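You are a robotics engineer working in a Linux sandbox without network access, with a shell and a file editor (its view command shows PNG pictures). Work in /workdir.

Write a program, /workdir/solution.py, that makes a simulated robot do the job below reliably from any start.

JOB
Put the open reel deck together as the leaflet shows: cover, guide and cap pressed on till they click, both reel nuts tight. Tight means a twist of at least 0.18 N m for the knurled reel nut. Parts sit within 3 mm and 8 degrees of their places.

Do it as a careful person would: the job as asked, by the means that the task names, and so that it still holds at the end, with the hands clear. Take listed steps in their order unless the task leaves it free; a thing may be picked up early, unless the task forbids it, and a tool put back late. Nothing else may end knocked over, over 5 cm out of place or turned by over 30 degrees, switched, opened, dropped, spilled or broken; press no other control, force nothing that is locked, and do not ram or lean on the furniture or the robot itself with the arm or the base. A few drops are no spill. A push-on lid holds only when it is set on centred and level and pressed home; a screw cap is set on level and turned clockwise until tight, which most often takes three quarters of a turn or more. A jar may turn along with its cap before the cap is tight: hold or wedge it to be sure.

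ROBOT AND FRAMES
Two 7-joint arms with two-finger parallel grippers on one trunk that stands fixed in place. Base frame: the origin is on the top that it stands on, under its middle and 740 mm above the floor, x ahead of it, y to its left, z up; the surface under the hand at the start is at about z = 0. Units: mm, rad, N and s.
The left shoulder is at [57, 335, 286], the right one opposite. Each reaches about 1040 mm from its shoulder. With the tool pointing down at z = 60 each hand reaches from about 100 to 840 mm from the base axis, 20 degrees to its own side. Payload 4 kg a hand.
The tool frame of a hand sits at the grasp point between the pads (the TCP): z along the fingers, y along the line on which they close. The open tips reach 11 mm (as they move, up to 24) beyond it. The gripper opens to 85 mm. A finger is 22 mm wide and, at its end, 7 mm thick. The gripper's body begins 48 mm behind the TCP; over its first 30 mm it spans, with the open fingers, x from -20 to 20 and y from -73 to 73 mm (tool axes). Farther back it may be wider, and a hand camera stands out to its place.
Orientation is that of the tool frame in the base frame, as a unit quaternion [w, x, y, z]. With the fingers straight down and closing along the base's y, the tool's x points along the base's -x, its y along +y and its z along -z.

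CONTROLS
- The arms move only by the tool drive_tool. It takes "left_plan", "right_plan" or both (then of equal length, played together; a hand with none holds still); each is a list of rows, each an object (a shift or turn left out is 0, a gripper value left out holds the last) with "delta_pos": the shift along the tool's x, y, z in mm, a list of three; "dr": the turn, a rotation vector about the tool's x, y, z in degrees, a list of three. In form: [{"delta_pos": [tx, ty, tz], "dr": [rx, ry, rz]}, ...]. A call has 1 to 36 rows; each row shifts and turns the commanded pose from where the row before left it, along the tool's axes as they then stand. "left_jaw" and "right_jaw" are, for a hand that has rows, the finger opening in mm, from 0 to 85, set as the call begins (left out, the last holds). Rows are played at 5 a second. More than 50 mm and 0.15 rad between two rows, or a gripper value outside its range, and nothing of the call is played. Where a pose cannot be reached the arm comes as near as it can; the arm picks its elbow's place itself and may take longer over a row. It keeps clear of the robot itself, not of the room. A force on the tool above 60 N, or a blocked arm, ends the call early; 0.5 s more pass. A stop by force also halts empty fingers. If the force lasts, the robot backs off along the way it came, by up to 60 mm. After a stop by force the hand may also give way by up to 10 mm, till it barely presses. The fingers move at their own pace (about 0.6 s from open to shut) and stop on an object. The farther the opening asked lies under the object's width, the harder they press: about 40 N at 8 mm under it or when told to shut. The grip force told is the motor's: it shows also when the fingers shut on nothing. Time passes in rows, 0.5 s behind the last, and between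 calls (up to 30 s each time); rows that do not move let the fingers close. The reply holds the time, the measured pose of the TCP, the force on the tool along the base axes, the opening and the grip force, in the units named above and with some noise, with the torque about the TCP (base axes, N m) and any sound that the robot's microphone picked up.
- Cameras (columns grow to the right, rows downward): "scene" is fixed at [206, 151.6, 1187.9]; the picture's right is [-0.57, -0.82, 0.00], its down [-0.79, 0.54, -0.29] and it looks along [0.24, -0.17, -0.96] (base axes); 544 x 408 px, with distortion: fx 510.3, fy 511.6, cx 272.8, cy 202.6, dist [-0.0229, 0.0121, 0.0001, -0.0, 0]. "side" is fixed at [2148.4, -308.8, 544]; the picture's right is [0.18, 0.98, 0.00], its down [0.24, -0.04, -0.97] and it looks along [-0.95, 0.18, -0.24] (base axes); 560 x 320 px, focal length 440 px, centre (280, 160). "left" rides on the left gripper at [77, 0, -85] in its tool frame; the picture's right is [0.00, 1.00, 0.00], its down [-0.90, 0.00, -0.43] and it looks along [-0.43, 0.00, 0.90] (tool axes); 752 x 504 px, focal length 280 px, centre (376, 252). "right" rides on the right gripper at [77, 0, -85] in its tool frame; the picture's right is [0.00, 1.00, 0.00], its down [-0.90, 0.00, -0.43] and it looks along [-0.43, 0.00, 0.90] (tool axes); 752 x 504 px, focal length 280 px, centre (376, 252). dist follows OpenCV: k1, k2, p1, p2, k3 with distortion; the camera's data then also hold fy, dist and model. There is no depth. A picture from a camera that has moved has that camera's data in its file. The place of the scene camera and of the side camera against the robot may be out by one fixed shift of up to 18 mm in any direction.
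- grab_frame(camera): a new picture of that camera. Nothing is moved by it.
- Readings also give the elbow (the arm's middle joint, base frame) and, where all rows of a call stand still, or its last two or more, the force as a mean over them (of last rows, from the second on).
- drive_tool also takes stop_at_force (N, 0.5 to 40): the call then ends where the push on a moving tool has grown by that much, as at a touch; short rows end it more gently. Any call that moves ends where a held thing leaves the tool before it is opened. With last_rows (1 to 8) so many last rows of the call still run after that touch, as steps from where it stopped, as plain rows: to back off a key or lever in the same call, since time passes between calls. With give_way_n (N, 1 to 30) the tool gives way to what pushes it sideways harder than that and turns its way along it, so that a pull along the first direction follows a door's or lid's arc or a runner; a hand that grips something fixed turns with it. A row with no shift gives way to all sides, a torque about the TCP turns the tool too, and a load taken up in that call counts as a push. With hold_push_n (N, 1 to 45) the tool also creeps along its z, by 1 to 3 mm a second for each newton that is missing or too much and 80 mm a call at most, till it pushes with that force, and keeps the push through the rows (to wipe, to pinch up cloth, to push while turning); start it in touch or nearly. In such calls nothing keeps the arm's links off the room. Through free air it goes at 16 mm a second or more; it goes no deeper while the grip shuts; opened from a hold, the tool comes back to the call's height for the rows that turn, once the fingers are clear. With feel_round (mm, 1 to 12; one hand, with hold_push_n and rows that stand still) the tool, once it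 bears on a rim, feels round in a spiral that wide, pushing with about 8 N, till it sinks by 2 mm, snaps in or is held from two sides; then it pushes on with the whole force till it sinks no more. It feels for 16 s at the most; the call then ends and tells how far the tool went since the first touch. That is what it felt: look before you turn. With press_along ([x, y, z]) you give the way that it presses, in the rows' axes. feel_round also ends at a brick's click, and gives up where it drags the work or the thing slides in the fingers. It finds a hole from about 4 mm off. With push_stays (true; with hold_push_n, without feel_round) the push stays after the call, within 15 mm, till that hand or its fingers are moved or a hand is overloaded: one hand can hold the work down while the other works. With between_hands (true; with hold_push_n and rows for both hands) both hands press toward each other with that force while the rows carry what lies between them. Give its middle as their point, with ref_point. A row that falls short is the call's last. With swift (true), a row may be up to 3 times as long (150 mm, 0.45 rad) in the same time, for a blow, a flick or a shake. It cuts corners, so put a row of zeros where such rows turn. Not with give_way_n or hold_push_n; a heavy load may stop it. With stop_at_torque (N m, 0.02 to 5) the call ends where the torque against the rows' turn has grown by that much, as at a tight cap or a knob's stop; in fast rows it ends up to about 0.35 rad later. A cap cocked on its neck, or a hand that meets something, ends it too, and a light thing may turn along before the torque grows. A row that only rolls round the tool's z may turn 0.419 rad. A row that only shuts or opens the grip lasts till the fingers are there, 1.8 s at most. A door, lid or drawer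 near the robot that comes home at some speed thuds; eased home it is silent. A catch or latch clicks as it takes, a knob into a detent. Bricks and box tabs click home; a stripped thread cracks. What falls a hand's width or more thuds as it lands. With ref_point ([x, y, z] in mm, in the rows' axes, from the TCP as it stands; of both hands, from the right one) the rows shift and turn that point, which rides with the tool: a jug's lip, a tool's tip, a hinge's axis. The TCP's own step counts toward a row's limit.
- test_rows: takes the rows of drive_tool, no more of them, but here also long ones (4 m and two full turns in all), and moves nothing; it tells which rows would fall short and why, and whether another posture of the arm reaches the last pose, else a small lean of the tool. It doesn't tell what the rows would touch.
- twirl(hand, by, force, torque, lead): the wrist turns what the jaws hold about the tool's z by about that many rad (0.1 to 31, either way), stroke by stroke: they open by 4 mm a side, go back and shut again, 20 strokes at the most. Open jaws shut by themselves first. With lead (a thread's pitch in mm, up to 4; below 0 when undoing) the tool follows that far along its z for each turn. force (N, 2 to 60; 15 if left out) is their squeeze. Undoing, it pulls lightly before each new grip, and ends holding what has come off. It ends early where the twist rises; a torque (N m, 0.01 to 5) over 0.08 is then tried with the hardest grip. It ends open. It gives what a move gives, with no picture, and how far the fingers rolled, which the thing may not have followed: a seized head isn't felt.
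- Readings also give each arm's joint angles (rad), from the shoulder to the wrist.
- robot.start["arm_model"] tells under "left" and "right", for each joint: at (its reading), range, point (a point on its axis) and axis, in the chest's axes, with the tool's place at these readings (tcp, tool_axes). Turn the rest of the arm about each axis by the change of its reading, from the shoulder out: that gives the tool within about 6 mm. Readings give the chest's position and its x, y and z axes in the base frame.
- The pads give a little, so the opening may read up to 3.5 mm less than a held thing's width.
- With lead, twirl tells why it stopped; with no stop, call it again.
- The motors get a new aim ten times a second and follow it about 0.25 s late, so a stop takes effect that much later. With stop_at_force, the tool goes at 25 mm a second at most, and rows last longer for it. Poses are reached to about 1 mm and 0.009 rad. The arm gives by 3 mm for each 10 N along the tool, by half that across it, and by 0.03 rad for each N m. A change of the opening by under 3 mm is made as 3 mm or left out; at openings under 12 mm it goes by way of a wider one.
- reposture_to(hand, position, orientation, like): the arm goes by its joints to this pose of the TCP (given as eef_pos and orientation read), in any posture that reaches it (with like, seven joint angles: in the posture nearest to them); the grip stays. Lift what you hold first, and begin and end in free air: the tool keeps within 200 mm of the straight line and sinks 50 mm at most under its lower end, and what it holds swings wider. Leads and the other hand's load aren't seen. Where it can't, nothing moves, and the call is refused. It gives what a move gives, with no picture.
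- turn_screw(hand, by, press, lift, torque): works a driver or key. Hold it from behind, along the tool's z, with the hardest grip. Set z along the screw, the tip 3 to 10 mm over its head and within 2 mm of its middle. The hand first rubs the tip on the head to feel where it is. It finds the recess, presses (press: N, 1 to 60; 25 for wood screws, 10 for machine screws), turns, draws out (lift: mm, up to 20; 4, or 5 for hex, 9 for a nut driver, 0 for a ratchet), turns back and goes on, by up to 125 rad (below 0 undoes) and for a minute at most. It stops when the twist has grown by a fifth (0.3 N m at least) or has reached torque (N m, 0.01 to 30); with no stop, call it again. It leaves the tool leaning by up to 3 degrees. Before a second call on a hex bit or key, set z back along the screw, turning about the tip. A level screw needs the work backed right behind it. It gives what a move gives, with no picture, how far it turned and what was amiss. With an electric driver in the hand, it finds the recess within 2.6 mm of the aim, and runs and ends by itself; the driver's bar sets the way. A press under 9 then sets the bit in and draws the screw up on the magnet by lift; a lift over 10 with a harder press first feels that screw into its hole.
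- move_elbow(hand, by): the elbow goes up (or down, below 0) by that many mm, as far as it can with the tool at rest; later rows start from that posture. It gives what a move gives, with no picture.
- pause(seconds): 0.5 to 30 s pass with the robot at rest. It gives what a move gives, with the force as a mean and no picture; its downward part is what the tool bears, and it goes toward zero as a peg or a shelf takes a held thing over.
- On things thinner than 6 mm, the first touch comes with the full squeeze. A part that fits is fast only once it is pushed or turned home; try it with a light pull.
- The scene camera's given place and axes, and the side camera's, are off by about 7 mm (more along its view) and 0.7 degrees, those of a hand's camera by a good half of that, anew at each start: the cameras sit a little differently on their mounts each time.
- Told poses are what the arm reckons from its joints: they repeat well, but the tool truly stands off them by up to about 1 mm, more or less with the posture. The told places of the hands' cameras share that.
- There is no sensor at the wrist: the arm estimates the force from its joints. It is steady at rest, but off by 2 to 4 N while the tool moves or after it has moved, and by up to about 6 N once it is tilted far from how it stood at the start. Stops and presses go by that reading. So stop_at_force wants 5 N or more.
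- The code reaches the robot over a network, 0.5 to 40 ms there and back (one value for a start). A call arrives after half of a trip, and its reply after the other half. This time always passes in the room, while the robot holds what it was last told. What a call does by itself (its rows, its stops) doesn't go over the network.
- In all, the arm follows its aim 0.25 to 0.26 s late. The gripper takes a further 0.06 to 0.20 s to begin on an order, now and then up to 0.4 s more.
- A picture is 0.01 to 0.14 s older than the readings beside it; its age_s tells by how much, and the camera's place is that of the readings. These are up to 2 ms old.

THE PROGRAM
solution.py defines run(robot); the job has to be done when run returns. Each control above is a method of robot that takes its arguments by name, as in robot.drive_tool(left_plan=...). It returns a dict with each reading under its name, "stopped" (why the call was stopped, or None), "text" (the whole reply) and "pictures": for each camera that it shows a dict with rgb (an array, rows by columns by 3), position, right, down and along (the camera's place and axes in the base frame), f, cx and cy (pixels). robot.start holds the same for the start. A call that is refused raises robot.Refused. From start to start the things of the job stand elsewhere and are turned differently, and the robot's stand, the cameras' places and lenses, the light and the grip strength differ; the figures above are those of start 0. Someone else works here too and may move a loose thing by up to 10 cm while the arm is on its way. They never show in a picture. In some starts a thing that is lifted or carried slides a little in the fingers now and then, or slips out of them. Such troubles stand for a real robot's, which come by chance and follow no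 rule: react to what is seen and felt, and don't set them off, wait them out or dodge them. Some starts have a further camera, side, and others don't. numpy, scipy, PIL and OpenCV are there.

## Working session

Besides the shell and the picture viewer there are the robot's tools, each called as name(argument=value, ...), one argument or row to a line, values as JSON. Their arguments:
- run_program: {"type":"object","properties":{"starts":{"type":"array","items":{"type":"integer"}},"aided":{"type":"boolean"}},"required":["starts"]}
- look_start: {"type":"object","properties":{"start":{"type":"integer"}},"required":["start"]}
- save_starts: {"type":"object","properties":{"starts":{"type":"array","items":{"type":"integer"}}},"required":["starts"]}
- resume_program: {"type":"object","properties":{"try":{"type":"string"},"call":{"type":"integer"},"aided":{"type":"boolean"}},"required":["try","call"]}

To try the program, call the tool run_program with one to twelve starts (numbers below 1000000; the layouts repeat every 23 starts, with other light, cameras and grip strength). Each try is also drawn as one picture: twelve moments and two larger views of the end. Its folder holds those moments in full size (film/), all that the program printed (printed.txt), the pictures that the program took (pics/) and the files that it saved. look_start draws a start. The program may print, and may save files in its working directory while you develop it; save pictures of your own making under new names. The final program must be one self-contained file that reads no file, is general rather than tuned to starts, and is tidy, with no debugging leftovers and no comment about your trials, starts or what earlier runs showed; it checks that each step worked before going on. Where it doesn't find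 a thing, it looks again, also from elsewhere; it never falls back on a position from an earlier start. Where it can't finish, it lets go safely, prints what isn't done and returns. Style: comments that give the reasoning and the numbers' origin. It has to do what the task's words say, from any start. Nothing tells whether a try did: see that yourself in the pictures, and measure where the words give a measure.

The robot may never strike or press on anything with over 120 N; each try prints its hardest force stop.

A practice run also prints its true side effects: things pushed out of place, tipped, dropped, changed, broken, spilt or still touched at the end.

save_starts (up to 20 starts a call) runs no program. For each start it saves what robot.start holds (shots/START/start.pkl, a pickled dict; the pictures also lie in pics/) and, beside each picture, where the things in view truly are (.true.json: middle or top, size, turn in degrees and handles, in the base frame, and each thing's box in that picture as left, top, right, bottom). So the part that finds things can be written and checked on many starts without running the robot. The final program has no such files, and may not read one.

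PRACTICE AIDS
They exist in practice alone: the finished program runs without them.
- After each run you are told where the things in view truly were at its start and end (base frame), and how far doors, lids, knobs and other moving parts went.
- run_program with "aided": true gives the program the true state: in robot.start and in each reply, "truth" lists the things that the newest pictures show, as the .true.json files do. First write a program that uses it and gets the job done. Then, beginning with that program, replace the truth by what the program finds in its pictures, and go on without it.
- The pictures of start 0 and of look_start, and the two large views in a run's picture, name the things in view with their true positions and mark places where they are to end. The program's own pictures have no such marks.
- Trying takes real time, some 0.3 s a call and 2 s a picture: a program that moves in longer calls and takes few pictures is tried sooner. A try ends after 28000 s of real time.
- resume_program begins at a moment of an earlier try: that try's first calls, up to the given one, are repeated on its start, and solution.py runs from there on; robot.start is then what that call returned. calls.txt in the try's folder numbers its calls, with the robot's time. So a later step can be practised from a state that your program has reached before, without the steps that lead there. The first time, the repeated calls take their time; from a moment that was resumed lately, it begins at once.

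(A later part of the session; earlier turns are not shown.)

```bash
cd /workdir; ls -la src dev; wc -l src/*; cat src/10_geometry.py src/20_robot_model.py
```

```text
dev:
total 284
drwxr-xr-x 2 agent agent  4096 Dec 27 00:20 .
drwxr-xr-x 9 agent agent  4096 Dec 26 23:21 ..
-rw-r--r-- 1 agent agent   273 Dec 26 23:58 all13.sh
-rw-r--r-- 1 agent agent 74266 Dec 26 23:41 alltruth.pkl
-rw-r--r-- 1 agent agent  2700 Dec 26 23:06 ba.py
-rw-r--r-- 1 agent agent  1304 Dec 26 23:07 ba2.npy
-rw-r--r-- 1 agent agent  2850 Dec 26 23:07 ba2.py
-rw-r--r-- 1 agent agent   476 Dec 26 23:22 build.py
-rw-r--r-- 1 agent agent   675 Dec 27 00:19 closeset.py
-rw-r--r-- 1 agent agent  1169 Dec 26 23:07 cut.py
-rw-r--r-- 1 agent agent  3001 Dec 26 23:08 cut2.py
-rw-r--r-- 1 agent agent  1858 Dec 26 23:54 dbgroute.py
-rw-r--r-- 1 agent agent  1195 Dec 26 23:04 dry.py
-rw-r--r-- 1 agent agent   859 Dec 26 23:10 e1.py
-rw-r--r-- 1 agent agent  2177 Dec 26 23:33 e2.py
-rw-r--r-- 1 agent agent  1732 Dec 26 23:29 fake.py
-rw-r--r-- 1 agent agent   208 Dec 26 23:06 he.npy
-rw-r--r-- 1 agent agent   720 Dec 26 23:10 leaf.py
-rw-r--r-- 1 agent agent  4732 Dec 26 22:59 lib0.py
-rw-r--r-- 1 agent agent  4697 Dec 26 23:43 p1.py
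-rw-r--r-- 1 agent agent 21543 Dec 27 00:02 p1t.py
-rw-r--r-- 1 agent agent  4841 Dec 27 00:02 p2.py
-rw-r--r-- 1 agent agent   567 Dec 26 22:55 t1.py
-rw-r--r-- 1 agent agent   780 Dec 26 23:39 t10.py
-rw-r--r-- 1 agent agent  1921 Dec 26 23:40 t11.py
-rw-r--r-- 1 agent agent   621 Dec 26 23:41 t12.py
-rw-r--r-- 1 agent agent  2401 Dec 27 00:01 t13.py
-rw-r--r-- 1 agent agent   331 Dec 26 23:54 t14.py
-rw-r--r-- 1 agent agent  1822 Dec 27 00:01 t15.py
-rw-r--r-- 1 agent agent   676 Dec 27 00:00 t16.py
-rw-r--r-- 1 agent agent   540 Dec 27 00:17 t17.py
-rw-r--r-- 1 agent agent  1455 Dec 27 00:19 t18.py
-rw-r--r-- 1 agent agent   285 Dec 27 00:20 t19.py
-rw-r--r-- 1 agent agent  1142 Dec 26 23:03 t2.py
-rw-r--r-- 1 agent agent  1302 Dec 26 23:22 t3.py
-rw-r--r-- 1 agent agent   871 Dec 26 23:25 t4.py
-rw-r--r-- 1 agent agent  1492 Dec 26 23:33 t5.py
-rw-r--r-- 1 agent agent   423 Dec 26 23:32 t6.py
-rw-r--r-- 1 agent agent   956 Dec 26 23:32 t7.py
-rw-r--r-- 1 agent agent   845 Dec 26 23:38 t8.py
-rw-r--r-- 1 agent agent   679 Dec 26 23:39 t9.py
-rw-r--r-- 1 agent agent   231 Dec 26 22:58 truth.py
-rw-r--r-- 1 agent agent  1193 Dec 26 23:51 tworld.py
-rw-r--r-- 1 agent agent  1830 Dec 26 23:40 viz.py
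-rw-r--r-- 1 agent agent   469 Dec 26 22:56 vw.py

src:
total 92
drwxr-xr-x 2 agent agent  4096 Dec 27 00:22 .
drwxr-xr-x 9 agent agent  4096 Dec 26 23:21 ..
-rw-r--r-- 1 agent agent  6118 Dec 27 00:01 10_geometry.py
-rw-r--r-- 1 agent agent  5023 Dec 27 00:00 20_robot_model.py
-rw-r--r-- 1 agent agent 13840 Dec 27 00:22 30_vision.py
-rw-r--r-- 1 agent agent  7863 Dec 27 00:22 40_models.py
-rw-r--r-- 1 agent agent  2232 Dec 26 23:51 50_world.py
-rw-r--r-- 1 agent agent 11025 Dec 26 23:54 60_arm.py
-rw-r--r-- 1 agent agent  4162 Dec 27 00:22 70_survey.py
-rw-r--r-- 1 agent agent  5357 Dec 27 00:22 72_finding.py
-rw-r--r-- 1 agent agent 11915 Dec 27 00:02 75_planning.py
  157 src/10_geometry.py
  103 src/20_robot_model.py
  255 src/30_vision.py
  134 src/40_models.py
   48 src/50_world.py
  231 src/60_arm.py
   88 src/70_survey.py
  102 src/72_finding.py
  205 src/75_planning.py
 1323 total
import functools
import itertools

import cv2
import numpy as np
from scipy.spatial.transform import Rotation

# ---------------------------------------------------------------------------
# Geometry. A pose is a 4 x 4 matrix; most helpers also take stacks of them.
# ---------------------------------------------------------------------------

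X, Y, Z = np.eye(3)
DEG = np.pi / 180
inv, norm = np.linalg.inv, np.linalg.norm


def unit(v):
    return v / (norm(v, axis=-1, keepdims=True) + 1e-12)


def pose(p=(0, 0, 0), R=np.eye(3)):
    p = np.asarray(p, float)
    T = np.zeros(np.broadcast_shapes(p.shape[:-1], R.shape[:-2]) + (4, 4))
    T[..., :3, :3], T[..., :3, 3], T[..., 3, 3] = R, p, 1
    return T


def turn(axis, angle=1.0):
    """The pose that only turns, by angle (rad) about axis."""
    vectors = np.asarray(angle, float)[..., None] * axis
    R = Rotation.from_rotvec(vectors.reshape(-1, 3)).as_matrix()
    return pose(R=R.reshape(vectors.shape + (3,)))


def frame(p, z, x=X + 1e-3 * Y):
    """The pose at p with that z axis, and its x axis as near to x as can be."""
    z = unit(z)
    y = unit(np.cross(z, x))
    return pose(p, np.stack([np.cross(y, z), y, np.broadcast_to(z, y.shape)], -1))


def nudge(T, step):
    """T shifted by step[:3] and turned by step[3:] about its own origin, in base axes."""
    return pose(T[..., :3, 3] + step[..., :3], turn(step[..., 3:])[..., :3, :3] @ T[..., :3, :3])


def move(T, points):
    return points @ np.swapaxes(T[..., :3, :3], -1, -2) + T[..., None, :3, 3]


def place(T, *point):
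    return T[:3, :3] @ np.array(point, float) + T[:3, 3]


def rotvec(T):
    return cv2.Rodrigues(np.ascontiguousarray(T[:3, :3]))[0].ravel()


def gap(A, B):
    """Distance (mm) and angle (rad) between two poses."""
    return norm(A[:3, 3] - B[:3, 3]), norm(rotvec(inv(A) @ B))


def straight(A, B, step, angle=0.12):
    """Poses on the straight way from A (left out) to B, at most step mm and angle rad apart."""
    distance, twist = gap(A, B)
    n = int(np.ceil(max(distance / step, twist / angle, 1)))
    share = np.arange(1, n + 1)[:, None] / n
    return list(nudge(A, share * np.r_[B[:3, 3] - A[:3, 3], rotvec(B @ inv(A))]))


def grid(*ranges):
    return np.stack(np.meshgrid(*ranges, indexing='ij'), -1).reshape(-1, len(ranges))


class Solid:
    """A box, or a cylinder about its z axis: for clearances and for what hides what."""

    def __init__(self, T, half, is_round=False):
        self.T, self.half, self.is_round = T, np.asarray(half, float), is_round
        extent = np.abs(T[:3, :3]) @ self.half
        self.low, self.high, self.inward = T[:3, 3] - extent, T[:3, 3] + extent, inv(T)[:3].tolist()

    def moved(self, T):
        return Solid(T @ self.T, self.half, self.is_round)

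    def distance(self, x, y, z):
        """Signed distance of points from the surface."""
        local = [a * x + b * y + c * z + d for a, b, c, d in self.inward]
        half = self.half.tolist()
        if self.is_round:
            over = [np.sqrt(local[0] ** 2 + local[1] ** 2) - half[0], np.abs(local[2]) - half[2]]
        else:
            over = [np.abs(c) - h for c, h in zip(local, half)]
        return np.sqrt(sum(np.maximum(d, 0) ** 2 for d in over)) + np.minimum(functools.reduce(np.maximum, over), 0)

    def entry(self, origin, rays):
        """The multiple of each ray at which it enters the solid; inf where it misses."""
        o, d = (origin - self.T[:3, 3]) @ self.T[:3, :3], rays @ self.T[:3, :3] + 1e-9
        a, b = (-self.half - o) / d, (self.half - o) / d
        near, far = np.minimum(a, b).max(-1), np.maximum(a, b).min(-1)
        if self.is_round:
            flat = d[..., 0] ** 2 + d[..., 1] ** 2
            middle = -(d[..., :2] @ o[:2]) / flat
            square = middle ** 2 - (o[:2] @ o[:2] - self.half[0] ** 2) / flat
            chord = np.sqrt(np.maximum(square, 0))
            near, far = np.maximum(near, middle - chord), np.minimum(far, middle + chord)
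        return np.where((near < far) & (far > 0), near, np.inf)

    def skin(self, step):
        """Points on the surface, about step apart."""
        ticks = [np.linspace(-h, h, int(np.ceil(2 * h / step)) + 1) for h in self.half]
        points = grid(*ticks)
        points = points[np.isclose(np.abs(points), self.half).any(1)]
        if self.is_round:
            flat = points[:, :2]
            flat *= (np.abs(flat).max(1) / (norm(flat, axis=1) + 1e-9))[:, None]
        return move(self.T, points)


def box(x0, x1, y0, y1, z0, z1):
    low, high = np.array([x0, y0, z0], float), np.array([x1, y1, z1], float)
    return Solid(pose((low + high) / 2), np.abs(high - low) / 2)


def rod(x, y, radius, z0, z1):
    return Solid(pose((x, y, (z0 + z1) / 2)), (radius, radius, abs(z1 - z0) / 2), True)


def link(y0, z0, y1, z1, half_x, half_thickness):
    """A bar across x that runs from one point of the y-z plane to another."""
    a, b = np.array([0, y0, z0], float), np.array([0, y1, z1], float)
    return Solid(frame((a + b) / 2, b - a, X), (half_x, half_thickness, norm(b - a) / 2))


def clearance(balls, solids, enough=16.0):
    """Least room between balls (x, y, z, radius in the last axis) and solids, per set of balls;
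    room beyond enough isn't measured."""
    sets = balls.reshape(-1, *balls.shape[-2:])
    x, y, z, radii = np.ascontiguousarray(np.moveaxis(sets, -1, 0), np.float32)
    low = np.stack([(c - radii).min(1) for c in (x, y, z)], 1) - enough
    high = np.stack([(c + radii).max(1) for c in (x, y, z)], 1) + enough
    room = np.full(len(sets), float(enough))
    for solid in solids:
        near = np.flatnonzero(((solid.high > low) & (solid.low < high)).all(1))
        if len(near):
            room[near] = np.minimum(room[near], (solid.distance(x[near], y[near], z[near]) - radii[near]).min(1))
    return room.reshape(balls.shape[:-2])


def balls_at(T, balls):
    points = move(T, balls[:, :3])
    return np.concatenate([points, np.broadcast_to(balls[:, 3:], points.shape[:-1] + (1,))], -1)


def as_balls(points, radius=0.0):
    return np.column_stack([points, np.full(len(points), radius)])


# ---------------------------------------------------------------------------
# The robot's own shape and kinematics.
# ---------------------------------------------------------------------------

CAMERA_IN_TOOL = frame((77, 0, -85), np.array([-0.43, 0, 0.903]), Y)
WRIST = 309.5           # from the wrist's centre to the TCP, by the arm model
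REACH = (262, 700)      # shoulder to wrist: the elbow's range allows 243 to 735
FULL_REACH = 724        # where it has to be: the elbow is then still bent by 20 degrees
JOINT_MARGIN = 0.04


def tip(width):
    """How far the finger tips reach beyond the TCP: they swing on 57.5 mm links, 11 to 24 mm."""
    return np.sqrt(57.5 ** 2 - (width / 2 - 5.5) ** 2) - 33


def finger_solids(width):
    """Each finger's pad, carrier, inner link and outer links at that opening, and the palm."""
    h, t = width / 2, tip(width)
    solids = []
    for s in (1, -1):
        solids += [box(-11, 11, s * h, s * (h + 7.5), t - 38, t),
                   link(s * (h + 7.5), t - 9, s * (h + 24), t - 51, 13.5, 7),
                   link(s * (h + 7), t - 42, s * 13, -80, 19.5, 7),
                   link(s * (h + 24), t - 46, s * (55 + width / 8), -74, 19.5, 8)]
    return solids + [box(-20, 20, -30, 30, -80, -50)]


@functools.lru_cache(None)
def hand_balls(width):
    """The whole hand as balls in the tool frame: fine on the fingers, coarse behind them."""
    pads = [s.skin(6 if s.half[0] < 15 else 13) for s in finger_solids(width)]
    knuckles = [(0, y, -92, 24) for y in (-42, 0, 42)]
    body = [(0, 0, z, 46) for z in range(-120, -311, -27)]
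    cameras = [(77, 0, -88, 31), (55, 0, -115, 26), (60, 26, -170, 30), (60, -26, -170, 30)]
    return np.vstack([as_balls(np.vstack(pads)), knuckles, body, cameras])


class Chain:
    """Forward and inverse kinematics of one arm, from robot.start['arm_model']."""

    def __init__(self, start, hand):
        model = start['arm_model'][hand]
        chest = pose(start['chest position'], np.array(start['chest axes'], float).T)
        self.zero, self.limits = np.array(model['at']), np.array(model['range'])
        self.points = move(chest, np.array(model['point']))
        self.axes = unit(np.array(model['axis']) @ chest[:3, :3].T)
        tool_axes = np.array(model['tool_axes'])
        self.tool = chest @ frame(model['tcp'], tool_axes[2], tool_axes[0])
        self.shoulder = np.array([*self.points[0, :2], self.points[1, 2]])
        self.twists = np.zeros((7, 4, 4))
        self.twists[:, :3, :3] = np.cross(np.eye(3), self.axes[:, None])
        self.twists[:, :3, 3] = np.cross(self.points, self.axes)
        self.squares = self.twists @ self.twists

    def forward(self, q):
        """The tool's pose, and a point and the axis of each joint."""
        a = (q - self.zero)[:, None, None]
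        T = np.eye(4) + np.sin(a) * self.twists + (1 - np.cos(a)) * self.squares
        for i in range(1, 7):
            T[i] = T[i - 1] @ T[i]
        points = (T[:, :3, :3] @ self.points[..., None])[..., 0] + T[:, :3, 3]
        return T[6] @ self.tool, points, (T[:, :3, :3] @ self.axes[..., None])[..., 0]

    def solve(self, goal, q, afresh=False):
        """Joints for goal by least motion from q, as drive_tool picks them; None if there are none.
        Afresh, the elbow stays straight up and the hand's roll may go either way round."""
        for _ in range(40):
            T, points, axes = self.forward(q)
            error = np.r_[(goal[:3, 3] - T[:3, 3]) / 300, rotvec(goal @ inv(T))]
            if norm(error) < 1e-3:
                if afresh:
                    q[6] = (q[6] + np.pi) % (2 * np.pi) - np.pi
                inside = np.abs(q - self.limits.mean(1)) < np.ptp(self.limits, axis=1) / 2 - JOINT_MARGIN
                return q if inside.all() else None
            J = np.vstack([np.cross(axes, T[:3, 3] - points).T / 300, axes.T])
            if afresh:
                J[:, 2] = 0
            step = J.T @ np.linalg.solve(J @ J.T + 5e-4 * np.eye(6), error)
            q = q + step * min(1, 0.3 / (np.abs(step).max() + 1e-9))
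        return None

    def reach(self, T):
        """The vector from the shoulder to the wrist for tool poses T."""
        return T[..., :3, 3] - WRIST * T[..., :3, 2] - self.shoulder

    def posture(self, goal):
        """Joints for goal with the elbow straight up; None if there are none."""
        out = self.reach(goal)
        if not REACH[0] - 8 < norm(out) < FULL_REACH + 4:
            return None
        q = np.array([np.arctan2(out[1], out[0]) * self.axes[0, 2], 0.6, 0, 1.5, 0, 1.0, 0])
        T, _, axes = self.forward(q)
        q[6] = rotvec(goal @ inv(T)) @ axes[6]
        return self.solve(goal, q, afresh=True)

    def link_balls(self, q):
        """Upper arm and forearm as balls; their housings are up to 110 mm thick."""
        _, points, _ = self.forward(q)
        return as_balls(np.vstack([np.linspace(points[1], points[3], 12)[2:],
                                   np.linspace(points[3], points[5], 8)[1:]]), 55)
```

```bash
cd /workdir; cat src/30_vision.py src/40_models.py
```

```text
# ---------------------------------------------------------------------------
# Vision. Things are found by laying wire models of them on the pictures' edges,
# which light and colour cast hardly change.
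# ---------------------------------------------------------------------------

class Wire:
    """Samples along a thing's edges. A row holds a point, the edge's direction there, the
    normals of the two faces that meet in it, and its weight when both faces are in view: low
    for a crease between like colours, below 0 where no edge may be. On the outline it weighs 1."""

    def __init__(self, *pieces):
        self.rows = np.vstack(pieces).astype(np.float32)
        self.points, self.along = self.rows[:, 0:3], self.rows[:, 3:6]

    def thinned(self, count):
        return Wire(self.rows[::max(1, len(self.rows) // count)])

    def weights(self, eye):
        """How much each sample counts from eye, which is given in the thing's own frame."""
        first, second = (eye @ n.T > (self.points * n).sum(1)
                         for n in (self.rows[:, 6:9], self.rows[:, 9:12]))
        return (first ^ second) + self.rows[:, 12] * (first & second)


def wire_rows(points, along, first, second, weight):
    return np.hstack([np.broadcast_to(a, (len(points), np.shape(a)[-1]))
                      for a in (points, along, first, second, [weight])])


def line(a, b, first=Z, second=Z, weight=1.0, step=4.0):
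    a, b = np.array(a, float), np.array(b, float)
    n = max(2, round(norm(b - a) / step))
    return wire_rows(a + (np.arange(n)[:, None] + 0.5) / n * (b - a), unit(b - a), first, second, weight)


def ring(radius, z, first=90, second=90, weight=1.0, at=(0, 0), arc=(0, 360), step=3.0):
    """A circle round the z axis; the faces' normals are given as degrees above the level."""
    n = max(6, round(radius * (arc[1] - arc[0]) * DEG / step))
    a = (arc[0] + (np.arange(n) + 0.5) / n * (arc[1] - arc[0])) * DEG
    out = np.column_stack([np.cos(a), np.sin(a), 0 * a])
    faces = [np.cos(e * DEG) * out + np.sin(e * DEG) * Z for e in (first, second)]
    return wire_rows(radius * out + (*at, z), np.cross(Z, out), *faces, weight)


def flanks(radius, z0, z1):
    """A cylinder's side as 24 upright lines, of which only the two on the outline count."""
    def out(degrees):
        return np.array([np.cos(degrees * DEG), np.sin(degrees * DEG), 0])
    return np.vstack([line(radius * out(a) + z0 * Z, radius * out(a) + z1 * Z,
                           out(a - 7.5), out(a + 7.5), 0) for a in range(0, 360, 15)])


def rectangle(x0, x1, y0, y1, z=0.0, step=4.0, face=None, weight=1.0):
    """A flat mark; or, with face, the edges between that face and the four sides."""
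    corners = [(x0, y0, z), (x1, y0, z), (x1, y1, z), (x0, y1, z)]
    return np.vstack([line(corners[i], corners[(i + 1) % 4], Z if face is None else face,
                           Z if face is None else side, weight, step)
                      for i, side in enumerate((-Y, X, Y, -X))])


def block(x0, x1, y0, y1, z0, z1, step=4.0, weight=0.0):
    """All twelve edges of a box."""
    uprights = [line((x, y, z0), (x, y, z1), sx * X, sy * Y, weight, step)
                for x, sx in ((x0, -1), (x1, 1)) for y, sy in ((y0, -1), (y1, 1))]
    return np.vstack([rectangle(x0, x1, y0, y1, z1, step, Z, weight),
                      rectangle(x0, x1, y0, y1, z0, step, -Z, weight), *uprights])


class View:
    """One picture, with its camera and what is worked out from it."""

    COARSE = 4      # the map of what hides what has a quarter of the picture's resolution

    def __init__(self, picture, lens=None, own=()):
        self.K = np.array([[picture['f'], 0, picture['cx']],
                           [0, picture.get('fy', picture['f']), picture['cy']], [0, 0, 1]])
        self.rgb = np.ascontiguousarray(picture['rgb'])
        if 'dist' in picture:
            self.rgb = cv2.undistort(self.rgb, self.K, np.asarray(picture['dist'], float))
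        self.told = frame(picture['position'], picture['along'], picture['right'])
        self.lens, self.own = lens or Lens(), own
        self.fields, self.hidden_from = {}, None
        self.shade([])

    @property
    def T(self):
        return self.told @ self.lens.mount

    def shade(self, solids):
        """Note for each pixel the depth from which these solids, or the own hand, hide things."""
        rows, columns = (np.arange(0, n + self.COARSE, self.COARSE) for n in self.rgb.shape[:2])
        pixels = grid(rows, columns, [1])[:, [1, 0, 2]]
        rays = pixels @ inv(self.K).T @ self.T[:3, :3].T
        depth = np.full(len(rays), 1e4)
        for solid in [*solids, *(s.moved(self.told @ inv(CAMERA_IN_TOOL)) for s in self.own)]:
            depth = np.minimum(depth, solid.entry(self.T[:3, 3], rays) + 3)
        depth = depth.reshape(len(rows), len(columns)).astype(np.float32)
        depth[[0, -2, -1]] = depth[:, [0, -2, -1]] = 0
        self.hidden_from = cv2.erode(depth, np.ones((3, 3)))

    def gradients(self):
        """Colour gradients along x and y as shares of the brightness around, and their noise."""
        image = cv2.GaussianBlur(self.rgb.astype(np.float32), (0, 0), 0.7)
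        level = cv2.GaussianBlur(image.mean(2), (0, 0), 6)[..., None] + 30
        gx, gy = (cv2.Scharr(image, -1, dx, 1 - dx) / (32 * level) for dx in (1, 0))
        return gx, gy, max(0.008, 2.5 * np.median(np.hypot(gx, gy)[::5, ::5].max(2)))

    def field(self, blur):
        """Thin edges as doubled-angle directions, spread over blur pixels; 1 on an edge."""
        if blur not in self.fields:
            gx, gy, noise = self.gradients()
            edges = cv2.Canny(*(np.int16(g * 1e4) for g in (gx, gy)), noise * 1e4, noise * 1.5e4,
                              L2gradient=True) > 0
            along = np.dstack([(gy * gy - gx * gx).sum(2), -2 * (gx * gy).sum(2)])
            along *= (edges / (norm(along, axis=2) + 3 * noise ** 2))[..., None]
            spread = cv2.GaussianBlur(along, (0, 0), blur) * blur * 2.5
            self.fields[blur] = (spread / np.maximum(1, norm(spread, axis=2))[..., None]).astype(np.float16)
        return self.fields[blur].astype(np.float32)

    def colours(self):
        """How well each pixel fits each class of colour, from 0 to 1. Colours are taken against
        the deck's plate; the bounds lie midway between what the parts, boards and table show."""
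        if 'colours' not in self.fields:
            image = cv2.GaussianBlur(self.rgb.astype(np.float32), (0, 0), 1) * self.lens.gains.astype(np.float32)
            red, green, blue = np.log(image + 0.05).transpose(2, 0, 1)
            light, ruddy, golden = image.mean(2), red - green, green - blue

            def above(value, bound, width):
                return np.clip((value - bound) / width + 0.5, 0, 1)
            grey = above(0.3, ruddy, 0.15) * above(ruddy, -0.12, 0.1) * above(0.35, golden, 0.25)
            classes = dict(teal=above(-0.05, ruddy, 0.1), dark=grey * above(0.52, light, 0.25),
                           steel=grey * above(light, 0.36, 0.15), red=above(ruddy, 0.6, 0.3),
                           brass=above(golden, 0.36, 0.2) * above(0.5, ruddy, 0.2))
            self.fields['colours'] = {name: np.uint8(255 * fit) for name, fit in classes.items()}
        return self.fields['colours']

    def project(self, T, points):
        """Pixels and depths of points that are given in the frames T."""
        M = (self.K @ (inv(self.T) @ T)[..., :3, :]).astype(np.float32 if T.ndim > 2 else float)
        seen = points @ np.swapaxes(M[..., :3], -1, -2) + M[..., None, :, 3]
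        return seen[..., :2] / np.maximum(seen[..., 2:], 1), seen[..., 2]

    @staticmethod
    def sample(image, pixels):
        flat = np.clip(pixels, -9, 9999).reshape(-1, pixels.shape[-2], 2).astype(np.float32)
        return cv2.remap(image, flat, None, cv2.INTER_LINEAR).reshape(pixels.shape[:-1] + image.shape[2:])

    def shows(self, pixels, depth):
        return (depth > 20) & (depth < self.sample(self.hidden_from, pixels / self.COARSE))

    def outline(self, wire, T):
        """The wire's samples as pixels, their directions in the picture, and their weights."""
        pixels, depth = self.project(T, wire.points)
        along = unit(self.project(T, wire.points + wire.along)[0] - pixels)
        return pixels, along, wire.weights(self.eye(T)) * self.shows(pixels, depth)

    def eye(self, T):
        """The camera's place in the frames T."""
        return ((self.T[:3, 3] - T[..., :3, 3])[..., None] * T[..., :3, :3]).sum(-2).astype(np.float32)

    def pair_up(self, wire, T, reach, gradients):
        """For each sample in view, the picture's edge within reach pixels across it."""
        pixels, along, weight = self.outline(wire, T)
        keep = weight > 0
        if not keep.any():
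            return np.zeros((0, 3)), np.zeros((0, 2)), np.zeros((0, 2)), np.zeros(0)
        pixels, along, weight = pixels[keep], along[keep], weight[keep]
        across = along[:, ::-1] * (1, -1)
        offsets = np.arange(-reach - 0.5, reach + 0.6, 0.5)
        probes = pixels[:, None] + offsets[:, None] * across[:, None]
        gx, gy = (self.sample(g, probes) for g in gradients[:2])
        rise, slant = (norm(gx * d[:, :1, None] + gy * d[:, 1:, None], axis=2) for d in (across, along))
        before, here, after = rise[:, :-2], rise[:, 1:-1], rise[:, 2:]
        is_edge = (here >= before) & (here > after) & (here > 1.5 * gradients[2]) & (here > 1.7 * slant[:, 1:-1])
        merit = is_edge * np.sqrt(here) * np.exp(-(offsets[1:-1] / reach) ** 2)
        best = np.arange(len(merit)), merit.argmax(1)
        fraction = 0.5 * (before - after)[best] / np.minimum((before - 2 * here + after)[best], -1e-9)
        found = pixels + (offsets[1:-1][best[1]] + 0.5 * np.clip(fraction, -1, 1))[:, None] * across
        return wire.points[keep], found, across, weight * np.where(is_edge[best], 1, -1)


class Lens:
    """What is learnt about one camera: how it sits on its mount, and its colour cast."""

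    def __init__(self):
        self.mount, self.gains = np.eye(4), np.full(3, 1 / 150)


def match(wire, poses, views, blur):
    """For each pose, the share of the wire's visible samples that lie on like-directed edges.
    A quarter of a view's worth of misses is added, so that a glimpse doesn't score high."""
    hits, seen = np.zeros((2, len(poses)))
    for view in views:
        field = view.field(blur)
        for i in range(0, len(poses), 2000):
            pixels, along, weight = view.outline(wire, poses[i:i + 2000])
            edge, x, y = view.sample(field, pixels), along[..., 0], along[..., 1]
            hits[i:i + 2000] += (weight * (edge[..., 0] * (x * x - y * y) + edge[..., 1] * 2 * x * y)).sum(1)
            seen[i:i + 2000] += weight.clip(0).sum(1)
    return hits / (seen + 0.25 * wire.weights(np.array([200, 0, 400], np.float32)).clip(0).sum())


def tint(patches, poses, views):
    """For each pose, the share of the visible samples of patches (colour: Wire) that have their colour."""
    hits, seen = np.zeros((2, len(poses)))
    for view, (colour, patch), i in itertools.product(views, patches.items(), range(0, len(poses), 4000)):
        pixels, depth = view.project(poses[i:i + 4000], patch.points)
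        weight = patch.weights(view.eye(poses[i:i + 4000])) * view.shows(pixels, depth)
        hits[i:i + 4000] += (weight * view.sample(view.colours()[colour], pixels)).sum(1) / 255
        seen[i:i + 4000] += weight.sum(1)
    return hits / (seen + 0.5)


def climb(score, starts, spread, rounds=6, tries=60):
    """Improve each start by random steps (six spreads: mm and rad) that shrink round by round."""
    random, best = np.random.default_rng(0), np.array(starts)
    for k in range(rounds):
        steps = random.normal(size=(len(best), tries, 6)) * spread * 0.7 ** k
        steps[:, 0] = 0
        poses = nudge(best[:, None], steps)
        scores = score(poses.reshape(-1, 4, 4)).reshape(len(best), tries)
        best = poses[np.arange(len(best)), scores.argmax(1)]
    order = np.argsort(-scores.max(1))
    return best[order], scores.max(1)[order]


def refine(wire, T, views, spread, reaches=(4, 2.5, 1.5), lens=None, as_seen=None):
    """Fit the pose to a fraction of a pixel, T with that spread being the belief beforehand;
    with lens, fit that camera's mount as well (the task gives it about 4 mm and 0.4 degrees);
    as_seen may tell, view by view, where to look for the edges at first.
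    Returns the pose and the share of the visible samples that end within a pixel of an edge."""
    spread = np.r_[spread, [4, 4, 8, 0.01, 0.01, 0.01] if lens else []] + 1e-6
    x, mount = np.zeros(len(spread)), lens.mount if lens else None
    gradients = [view.gradients() for view in views]

    def misfit(x):
        if lens:
            lens.mount = mount @ nudge(np.eye(4), x[6:])
        now = nudge(T, x[:6])
        return np.concatenate([((view.project(now, points)[0] - found) * across).sum(1)
                               for view, (points, found, across, _) in zip(views, pairs)])

    for reach in reaches:
        guesses, as_seen = as_seen or [nudge(T, x[:6])] * len(views), None
        pairs = [v.pair_up(wire, guess, min(reach, 5), g) for v, guess, g in zip(views, guesses, gradients)]
        weight = np.concatenate([p[3] for p in pairs])
        for _ in range(3):
            error = misfit(x)
            J = np.column_stack([(misfit(x + d) - error) / 1e-3 for d in np.diag(spread) * 1e-3])
            trust = np.maximum(weight, 0) / (1 + (3 * error / reach) ** 2) ** 2
            x = x - spread * np.linalg.solve(J.T * trust @ J + np.eye(len(x)), J.T * trust @ error + x / spread)
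        error = misfit(x)
    return nudge(T, x[:6]), np.maximum(weight, 0) @ (np.abs(error) < 1) / (np.abs(weight).sum() + 3)


# ---------------------------------------------------------------------------
# The things of the job, as measured on them (mm). The deck's frame has x to the right, y to
# the back and its origin in the middle of the top plate; a part's origin is its centre.
# ---------------------------------------------------------------------------

PLATE = 68.0            # height of the deck's top plate over the table
BOARD = 9.0             # thickness of the two boards
SUPPLY, TAKE_UP, GUIDE_POST, ROLLER_POST, HEADS = (-80, 50), (80, 50), (-85, -56), (78, -64), (0, -53)

DECK_MARKS = [ring(31, 0.9, at=SUPPLY, step=5), ring(31, 0.9, at=TAKE_UP, step=5),              # grey discs
              rectangle(-133.5, -82.5, -112.5, -87.5, 0.9), rectangle(-136, -80, -115, -85, 0.9),   # meter
              block(-31.6, 31.6, -66.5, -39.4, 0.9, 6.9)]                                       # head plate
DECK_FINE = Wire(*DECK_MARKS)
DECK_WIRE = Wire(*(marks[::2] for marks in DECK_MARKS), rectangle(-54, 54, -116, -100.3, 3, 8),
                 *(line((x, -122, 2), (x, 125, 2), step=10) for x in (-165, -152, 152, 165)),
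                 *(line((-152, y, 0), (152, y, 0), step=14) for y in (-122, 125)))
DECK_BODY = [box(-165, 165, -126, 129, -PLATE, 0), box(-165, -152, -126, 129, 0, 4),
             box(152, 165, -126, 129, 0, 4)]
DECK_FITTINGS = [box(-58, 58, -120, -96, 0, 12),                # the keys, with room to spare
                 box(-32, 32, -67, -39, 0, 15), rod(67, -50, 3.5, 0, 15)]           # heads, capstan
POSTS = {SUPPLY: rod(*SUPPLY, 4.5, 0, 38), TAKE_UP: rod(*TAKE_UP, 4.5, 0, 38),
         GUIDE_POST: rod(*GUIDE_POST, 4, 0, 14), ROLLER_POST: rod(*ROLLER_POST, 4.5, 0, 22.5)}

# A board's frame lies on the table; its reel sits on a post toward its +y end.
BOARD_WIRE = Wire(block(-95, 95, -155, 155, 0, BOARD, step=10))
BOARD_BODY = box(-95, 95, -155, 155, 0, BOARD)
BOARD_POSTS = [rod(0, 75, 13, 0, 44), rod(0, 75, 4.5, 0, 54),
               *(rod(x, y, 4, 0, 18) for x, y in ((-45.5, -38), (45.5, -38), (-45.5, -114), (59, -114)))]
REEL_STAND = (0, 75, 50)

# The leaflet leans back on its stand; the arms have to pass over its top edge.
LEAFLET_CORNERS = [(-210, -95, 2), (210, -95, 2), (210, 58, 264), (-210, 58, 264)]
LEAFLET_WIRE = Wire(*(line(LEAFLET_CORNERS[i - 1], LEAFLET_CORNERS[i], Z, -Y, step=20) for i in range(4)))
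LEAFLET_BODY = [link(-93, 0, 62, 264, 212, 6), box(-212, 212, -95, 100, 0, 8)]

# The camera pole between the arms, with the lever of its clamp.
POLE = [rod(0, 0, 60, 0, 1200), box(-100, 115, -35, 35, 0, 145)]


def reel_wire():
    """The upper flange with its three windows; spokes point to 90, 210 and 330 degrees."""
    rows = [ring(63.5, 6, 90, 0, step=7), ring(63.5, -6, 0, 0, step=7), ring(4.5, 6)]
    window = np.vstack([ring(54.5, 6, arc=(-11, 71), step=6), ring(20.5, 6, arc=(-2, 62)),
                        *(line(*(place(turn(Z, a * DEG), r, side * half, 6) for r, half in ((19, 9.5), (51, 17))))
                          for a, side in ((-30, 1), (90, -1)))])
    for k in range(3):
        R = turn(Z, k * 120 * DEG)[:3, :3]
        rows.append(np.column_stack([window[:, :12].reshape(-1, 3).dot(R.T).reshape(-1, 12), window[:, 12]]))
    return Wire(*rows)


REEL_WIRE = reel_wire()


class Kind:
    """A sort of part: its body, its edges and its patches of colour; the most pitch (degrees) of a
    grip in which it can be fitted, and the turns about its axis in which it may end."""

    def __init__(self, body, wire, patches, width=None, either_way_up=False, most_pitch=45, turns=range(0, 360, 15)):
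        self.body, self.wire, self.patches, self.either_way_up = body, wire, patches, either_way_up
        self.most_pitch, self.turns = most_pitch, turns
        self.width, self.height = width or 2 * body.half[1], 2 * body.half[2]
        self.least_width = self.width - 5       # the pads give by up to 3.5 mm
        self.balls = as_balls(body.skin(max(5, body.half[0] / 5)))

    def opening(self, width, tight):
        """The opening at which the fingers pass a part of that width; a reel's window leaves little room."""
        return min(85, width + (7 if tight or self is REEL else 16))


def turned(radius, half, *details, crease=0.5):
    """The wire of a cylinder, with further details."""
    return Wire(ring(radius, half, 90, 0, crease), ring(radius, -half, -90, 0, crease),
                flanks(radius, -half, half), *details)


def on_faces(radius, half, step=3.0):
    return np.vstack([ring(radius, half, step=step), ring(radius, -half, -90, -90, step=step)])


def on_side(radius, z):
    return ring(radius, z, 0, 0, step=8)


COVER = Kind(box(-35.5, 35.5, -17.5, 17.5, -12, 12),
             Wire(block(-35.2, 35.2, -17.3, 17.3, -12, 12, weight=0.5),
                  rectangle(-28, 28, -1.6, 1.6, 12, weight=0.5),                            # the stripe on top
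                  *(line((-32, y, -12), (32, y, -12), -Z, -Z, 0.5) for y in (-14.3, 14.3))),  # the walls, from below
             dict(teal=Wire(*(line(a - 30 * X, a + 30 * X, n, n, step=15) for n in (Z, -Z, Y, -Y)
                              for a in (n * (0, 17.5, 12) + np.cross(n, X) * s * (0, 10, 6) for s in (1, -1))))),
             most_pitch=15, turns=(0, 180))
ROLLER = Kind(rod(0, 0, 13, -7, 7), turned(12.9, 6.6, on_faces(4.4, 6.8), on_faces(6.7, 7), crease=0.2),
              dict(dark=Wire(on_faces(10, 7, 8), on_side(13, 0))), either_way_up=True)
GUIDE = Kind(rod(0, 0, 12, -9, 9),
             Wire(ring(11.9, 8.8, 90, 0, 0.6), ring(11.9, -8.7, -90, 0, 0.6), ring(12, 5, -90, 0, 0.5),
                  ring(12, -5, 90, 0, 0.5), flanks(10, -4, 4),
                  ring(3.7, -9, -90, -90, step=2), ring(3.7, 9, weight=-1.5, step=2)),      # a hole below, none on top
             dict(brass=Wire(on_faces(8, 9, 8), on_side(10, 0))))
CAP = Kind(rod(0, 0, 9.5, -6.5, 6.5),
           Wire(ring(9.3, 4.9, 65, 0, 0.8, step=2), ring(9.3, -6.3, -90, 0, 0.7, step=2), flanks(9.5, -6, 4.5),
                ring(3.8, -6.3, -90, -90, step=2), ring(3.8, 6.3, weight=-0.7, step=2)),
           dict(steel=Wire(ring(5, 6, step=5), ring(7, -6.5, -90, -90, step=7))))
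PLATTER = Kind(rod(0, 0, 26, -7, 7), turned(25.8, 6.7, on_faces(4.6, 7, 2)),
               dict(dark=Wire(on_faces(12, 7, 12), on_faces(22, 7, 14))), either_way_up=True)
NUT = Kind(rod(0, 0, 14, -8.5, 8.5),
           Wire(ring(12.3, 8.1, 90, 0, 0.7), ring(13.8, -8.3, -90, 0, 0.6), ring(12.6, -4, 0, 0), flanks(12.7, -4, 8),
                on_faces(3.3, 8, 1.5)),
           dict(steel=Wire(ring(8, 8.5, step=5)), dark=Wire(ring(9, -8.5, -90, -90, step=6), on_side(13.5, -6.3))),
           width=25, most_pitch=0)
REEL = Kind(rod(0, 0, 63.5, -6, 6), REEL_WIRE, dict(red=Wire(on_faces(59, 6, 15), on_faces(13, 6, 10))),
            width=10, either_way_up=True, most_pitch=30, turns=(0, 120, 240))


class Seat:
    """A part's place on the deck: on which post, its underside how high, and the push it needs."""

    def __init__(self, kind, at, level, post_top, clicks=False):
        self.T, self.at = pose((*at, level + kind.height / 2)), at
        self.rise, self.clicks = post_top - level, clicks


# The leaflet's steps, in its order.
STEPS = [('head cover', COVER, Seat(COVER, HEADS, 0, 15, clicks=True)),
         ('pinch roller', ROLLER, Seat(ROLLER, ROLLER_POST, 1.5, 22.5)),
         ('tape guide', GUIDE, Seat(GUIDE, GUIDE_POST, 1.5, 14, clicks=True)),
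         ('roller cap', CAP, Seat(CAP, ROLLER_POST, 16, 22.5, clicks=True)),
         ('supply platter', PLATTER, Seat(PLATTER, SUPPLY, 2, 38)),
         ('take-up platter', PLATTER, Seat(PLATTER, TAKE_UP, 2, 38)),
         ('silver reel', REEL, Seat(REEL, SUPPLY, 16, 38)),
         ('red reel', REEL, Seat(REEL, TAKE_UP, 16, 38)),
         ('supply nut', NUT, Seat(NUT, SUPPLY, 28, 38)),
         ('take-up nut', NUT, Seat(NUT, TAKE_UP, 28, 38))]
```

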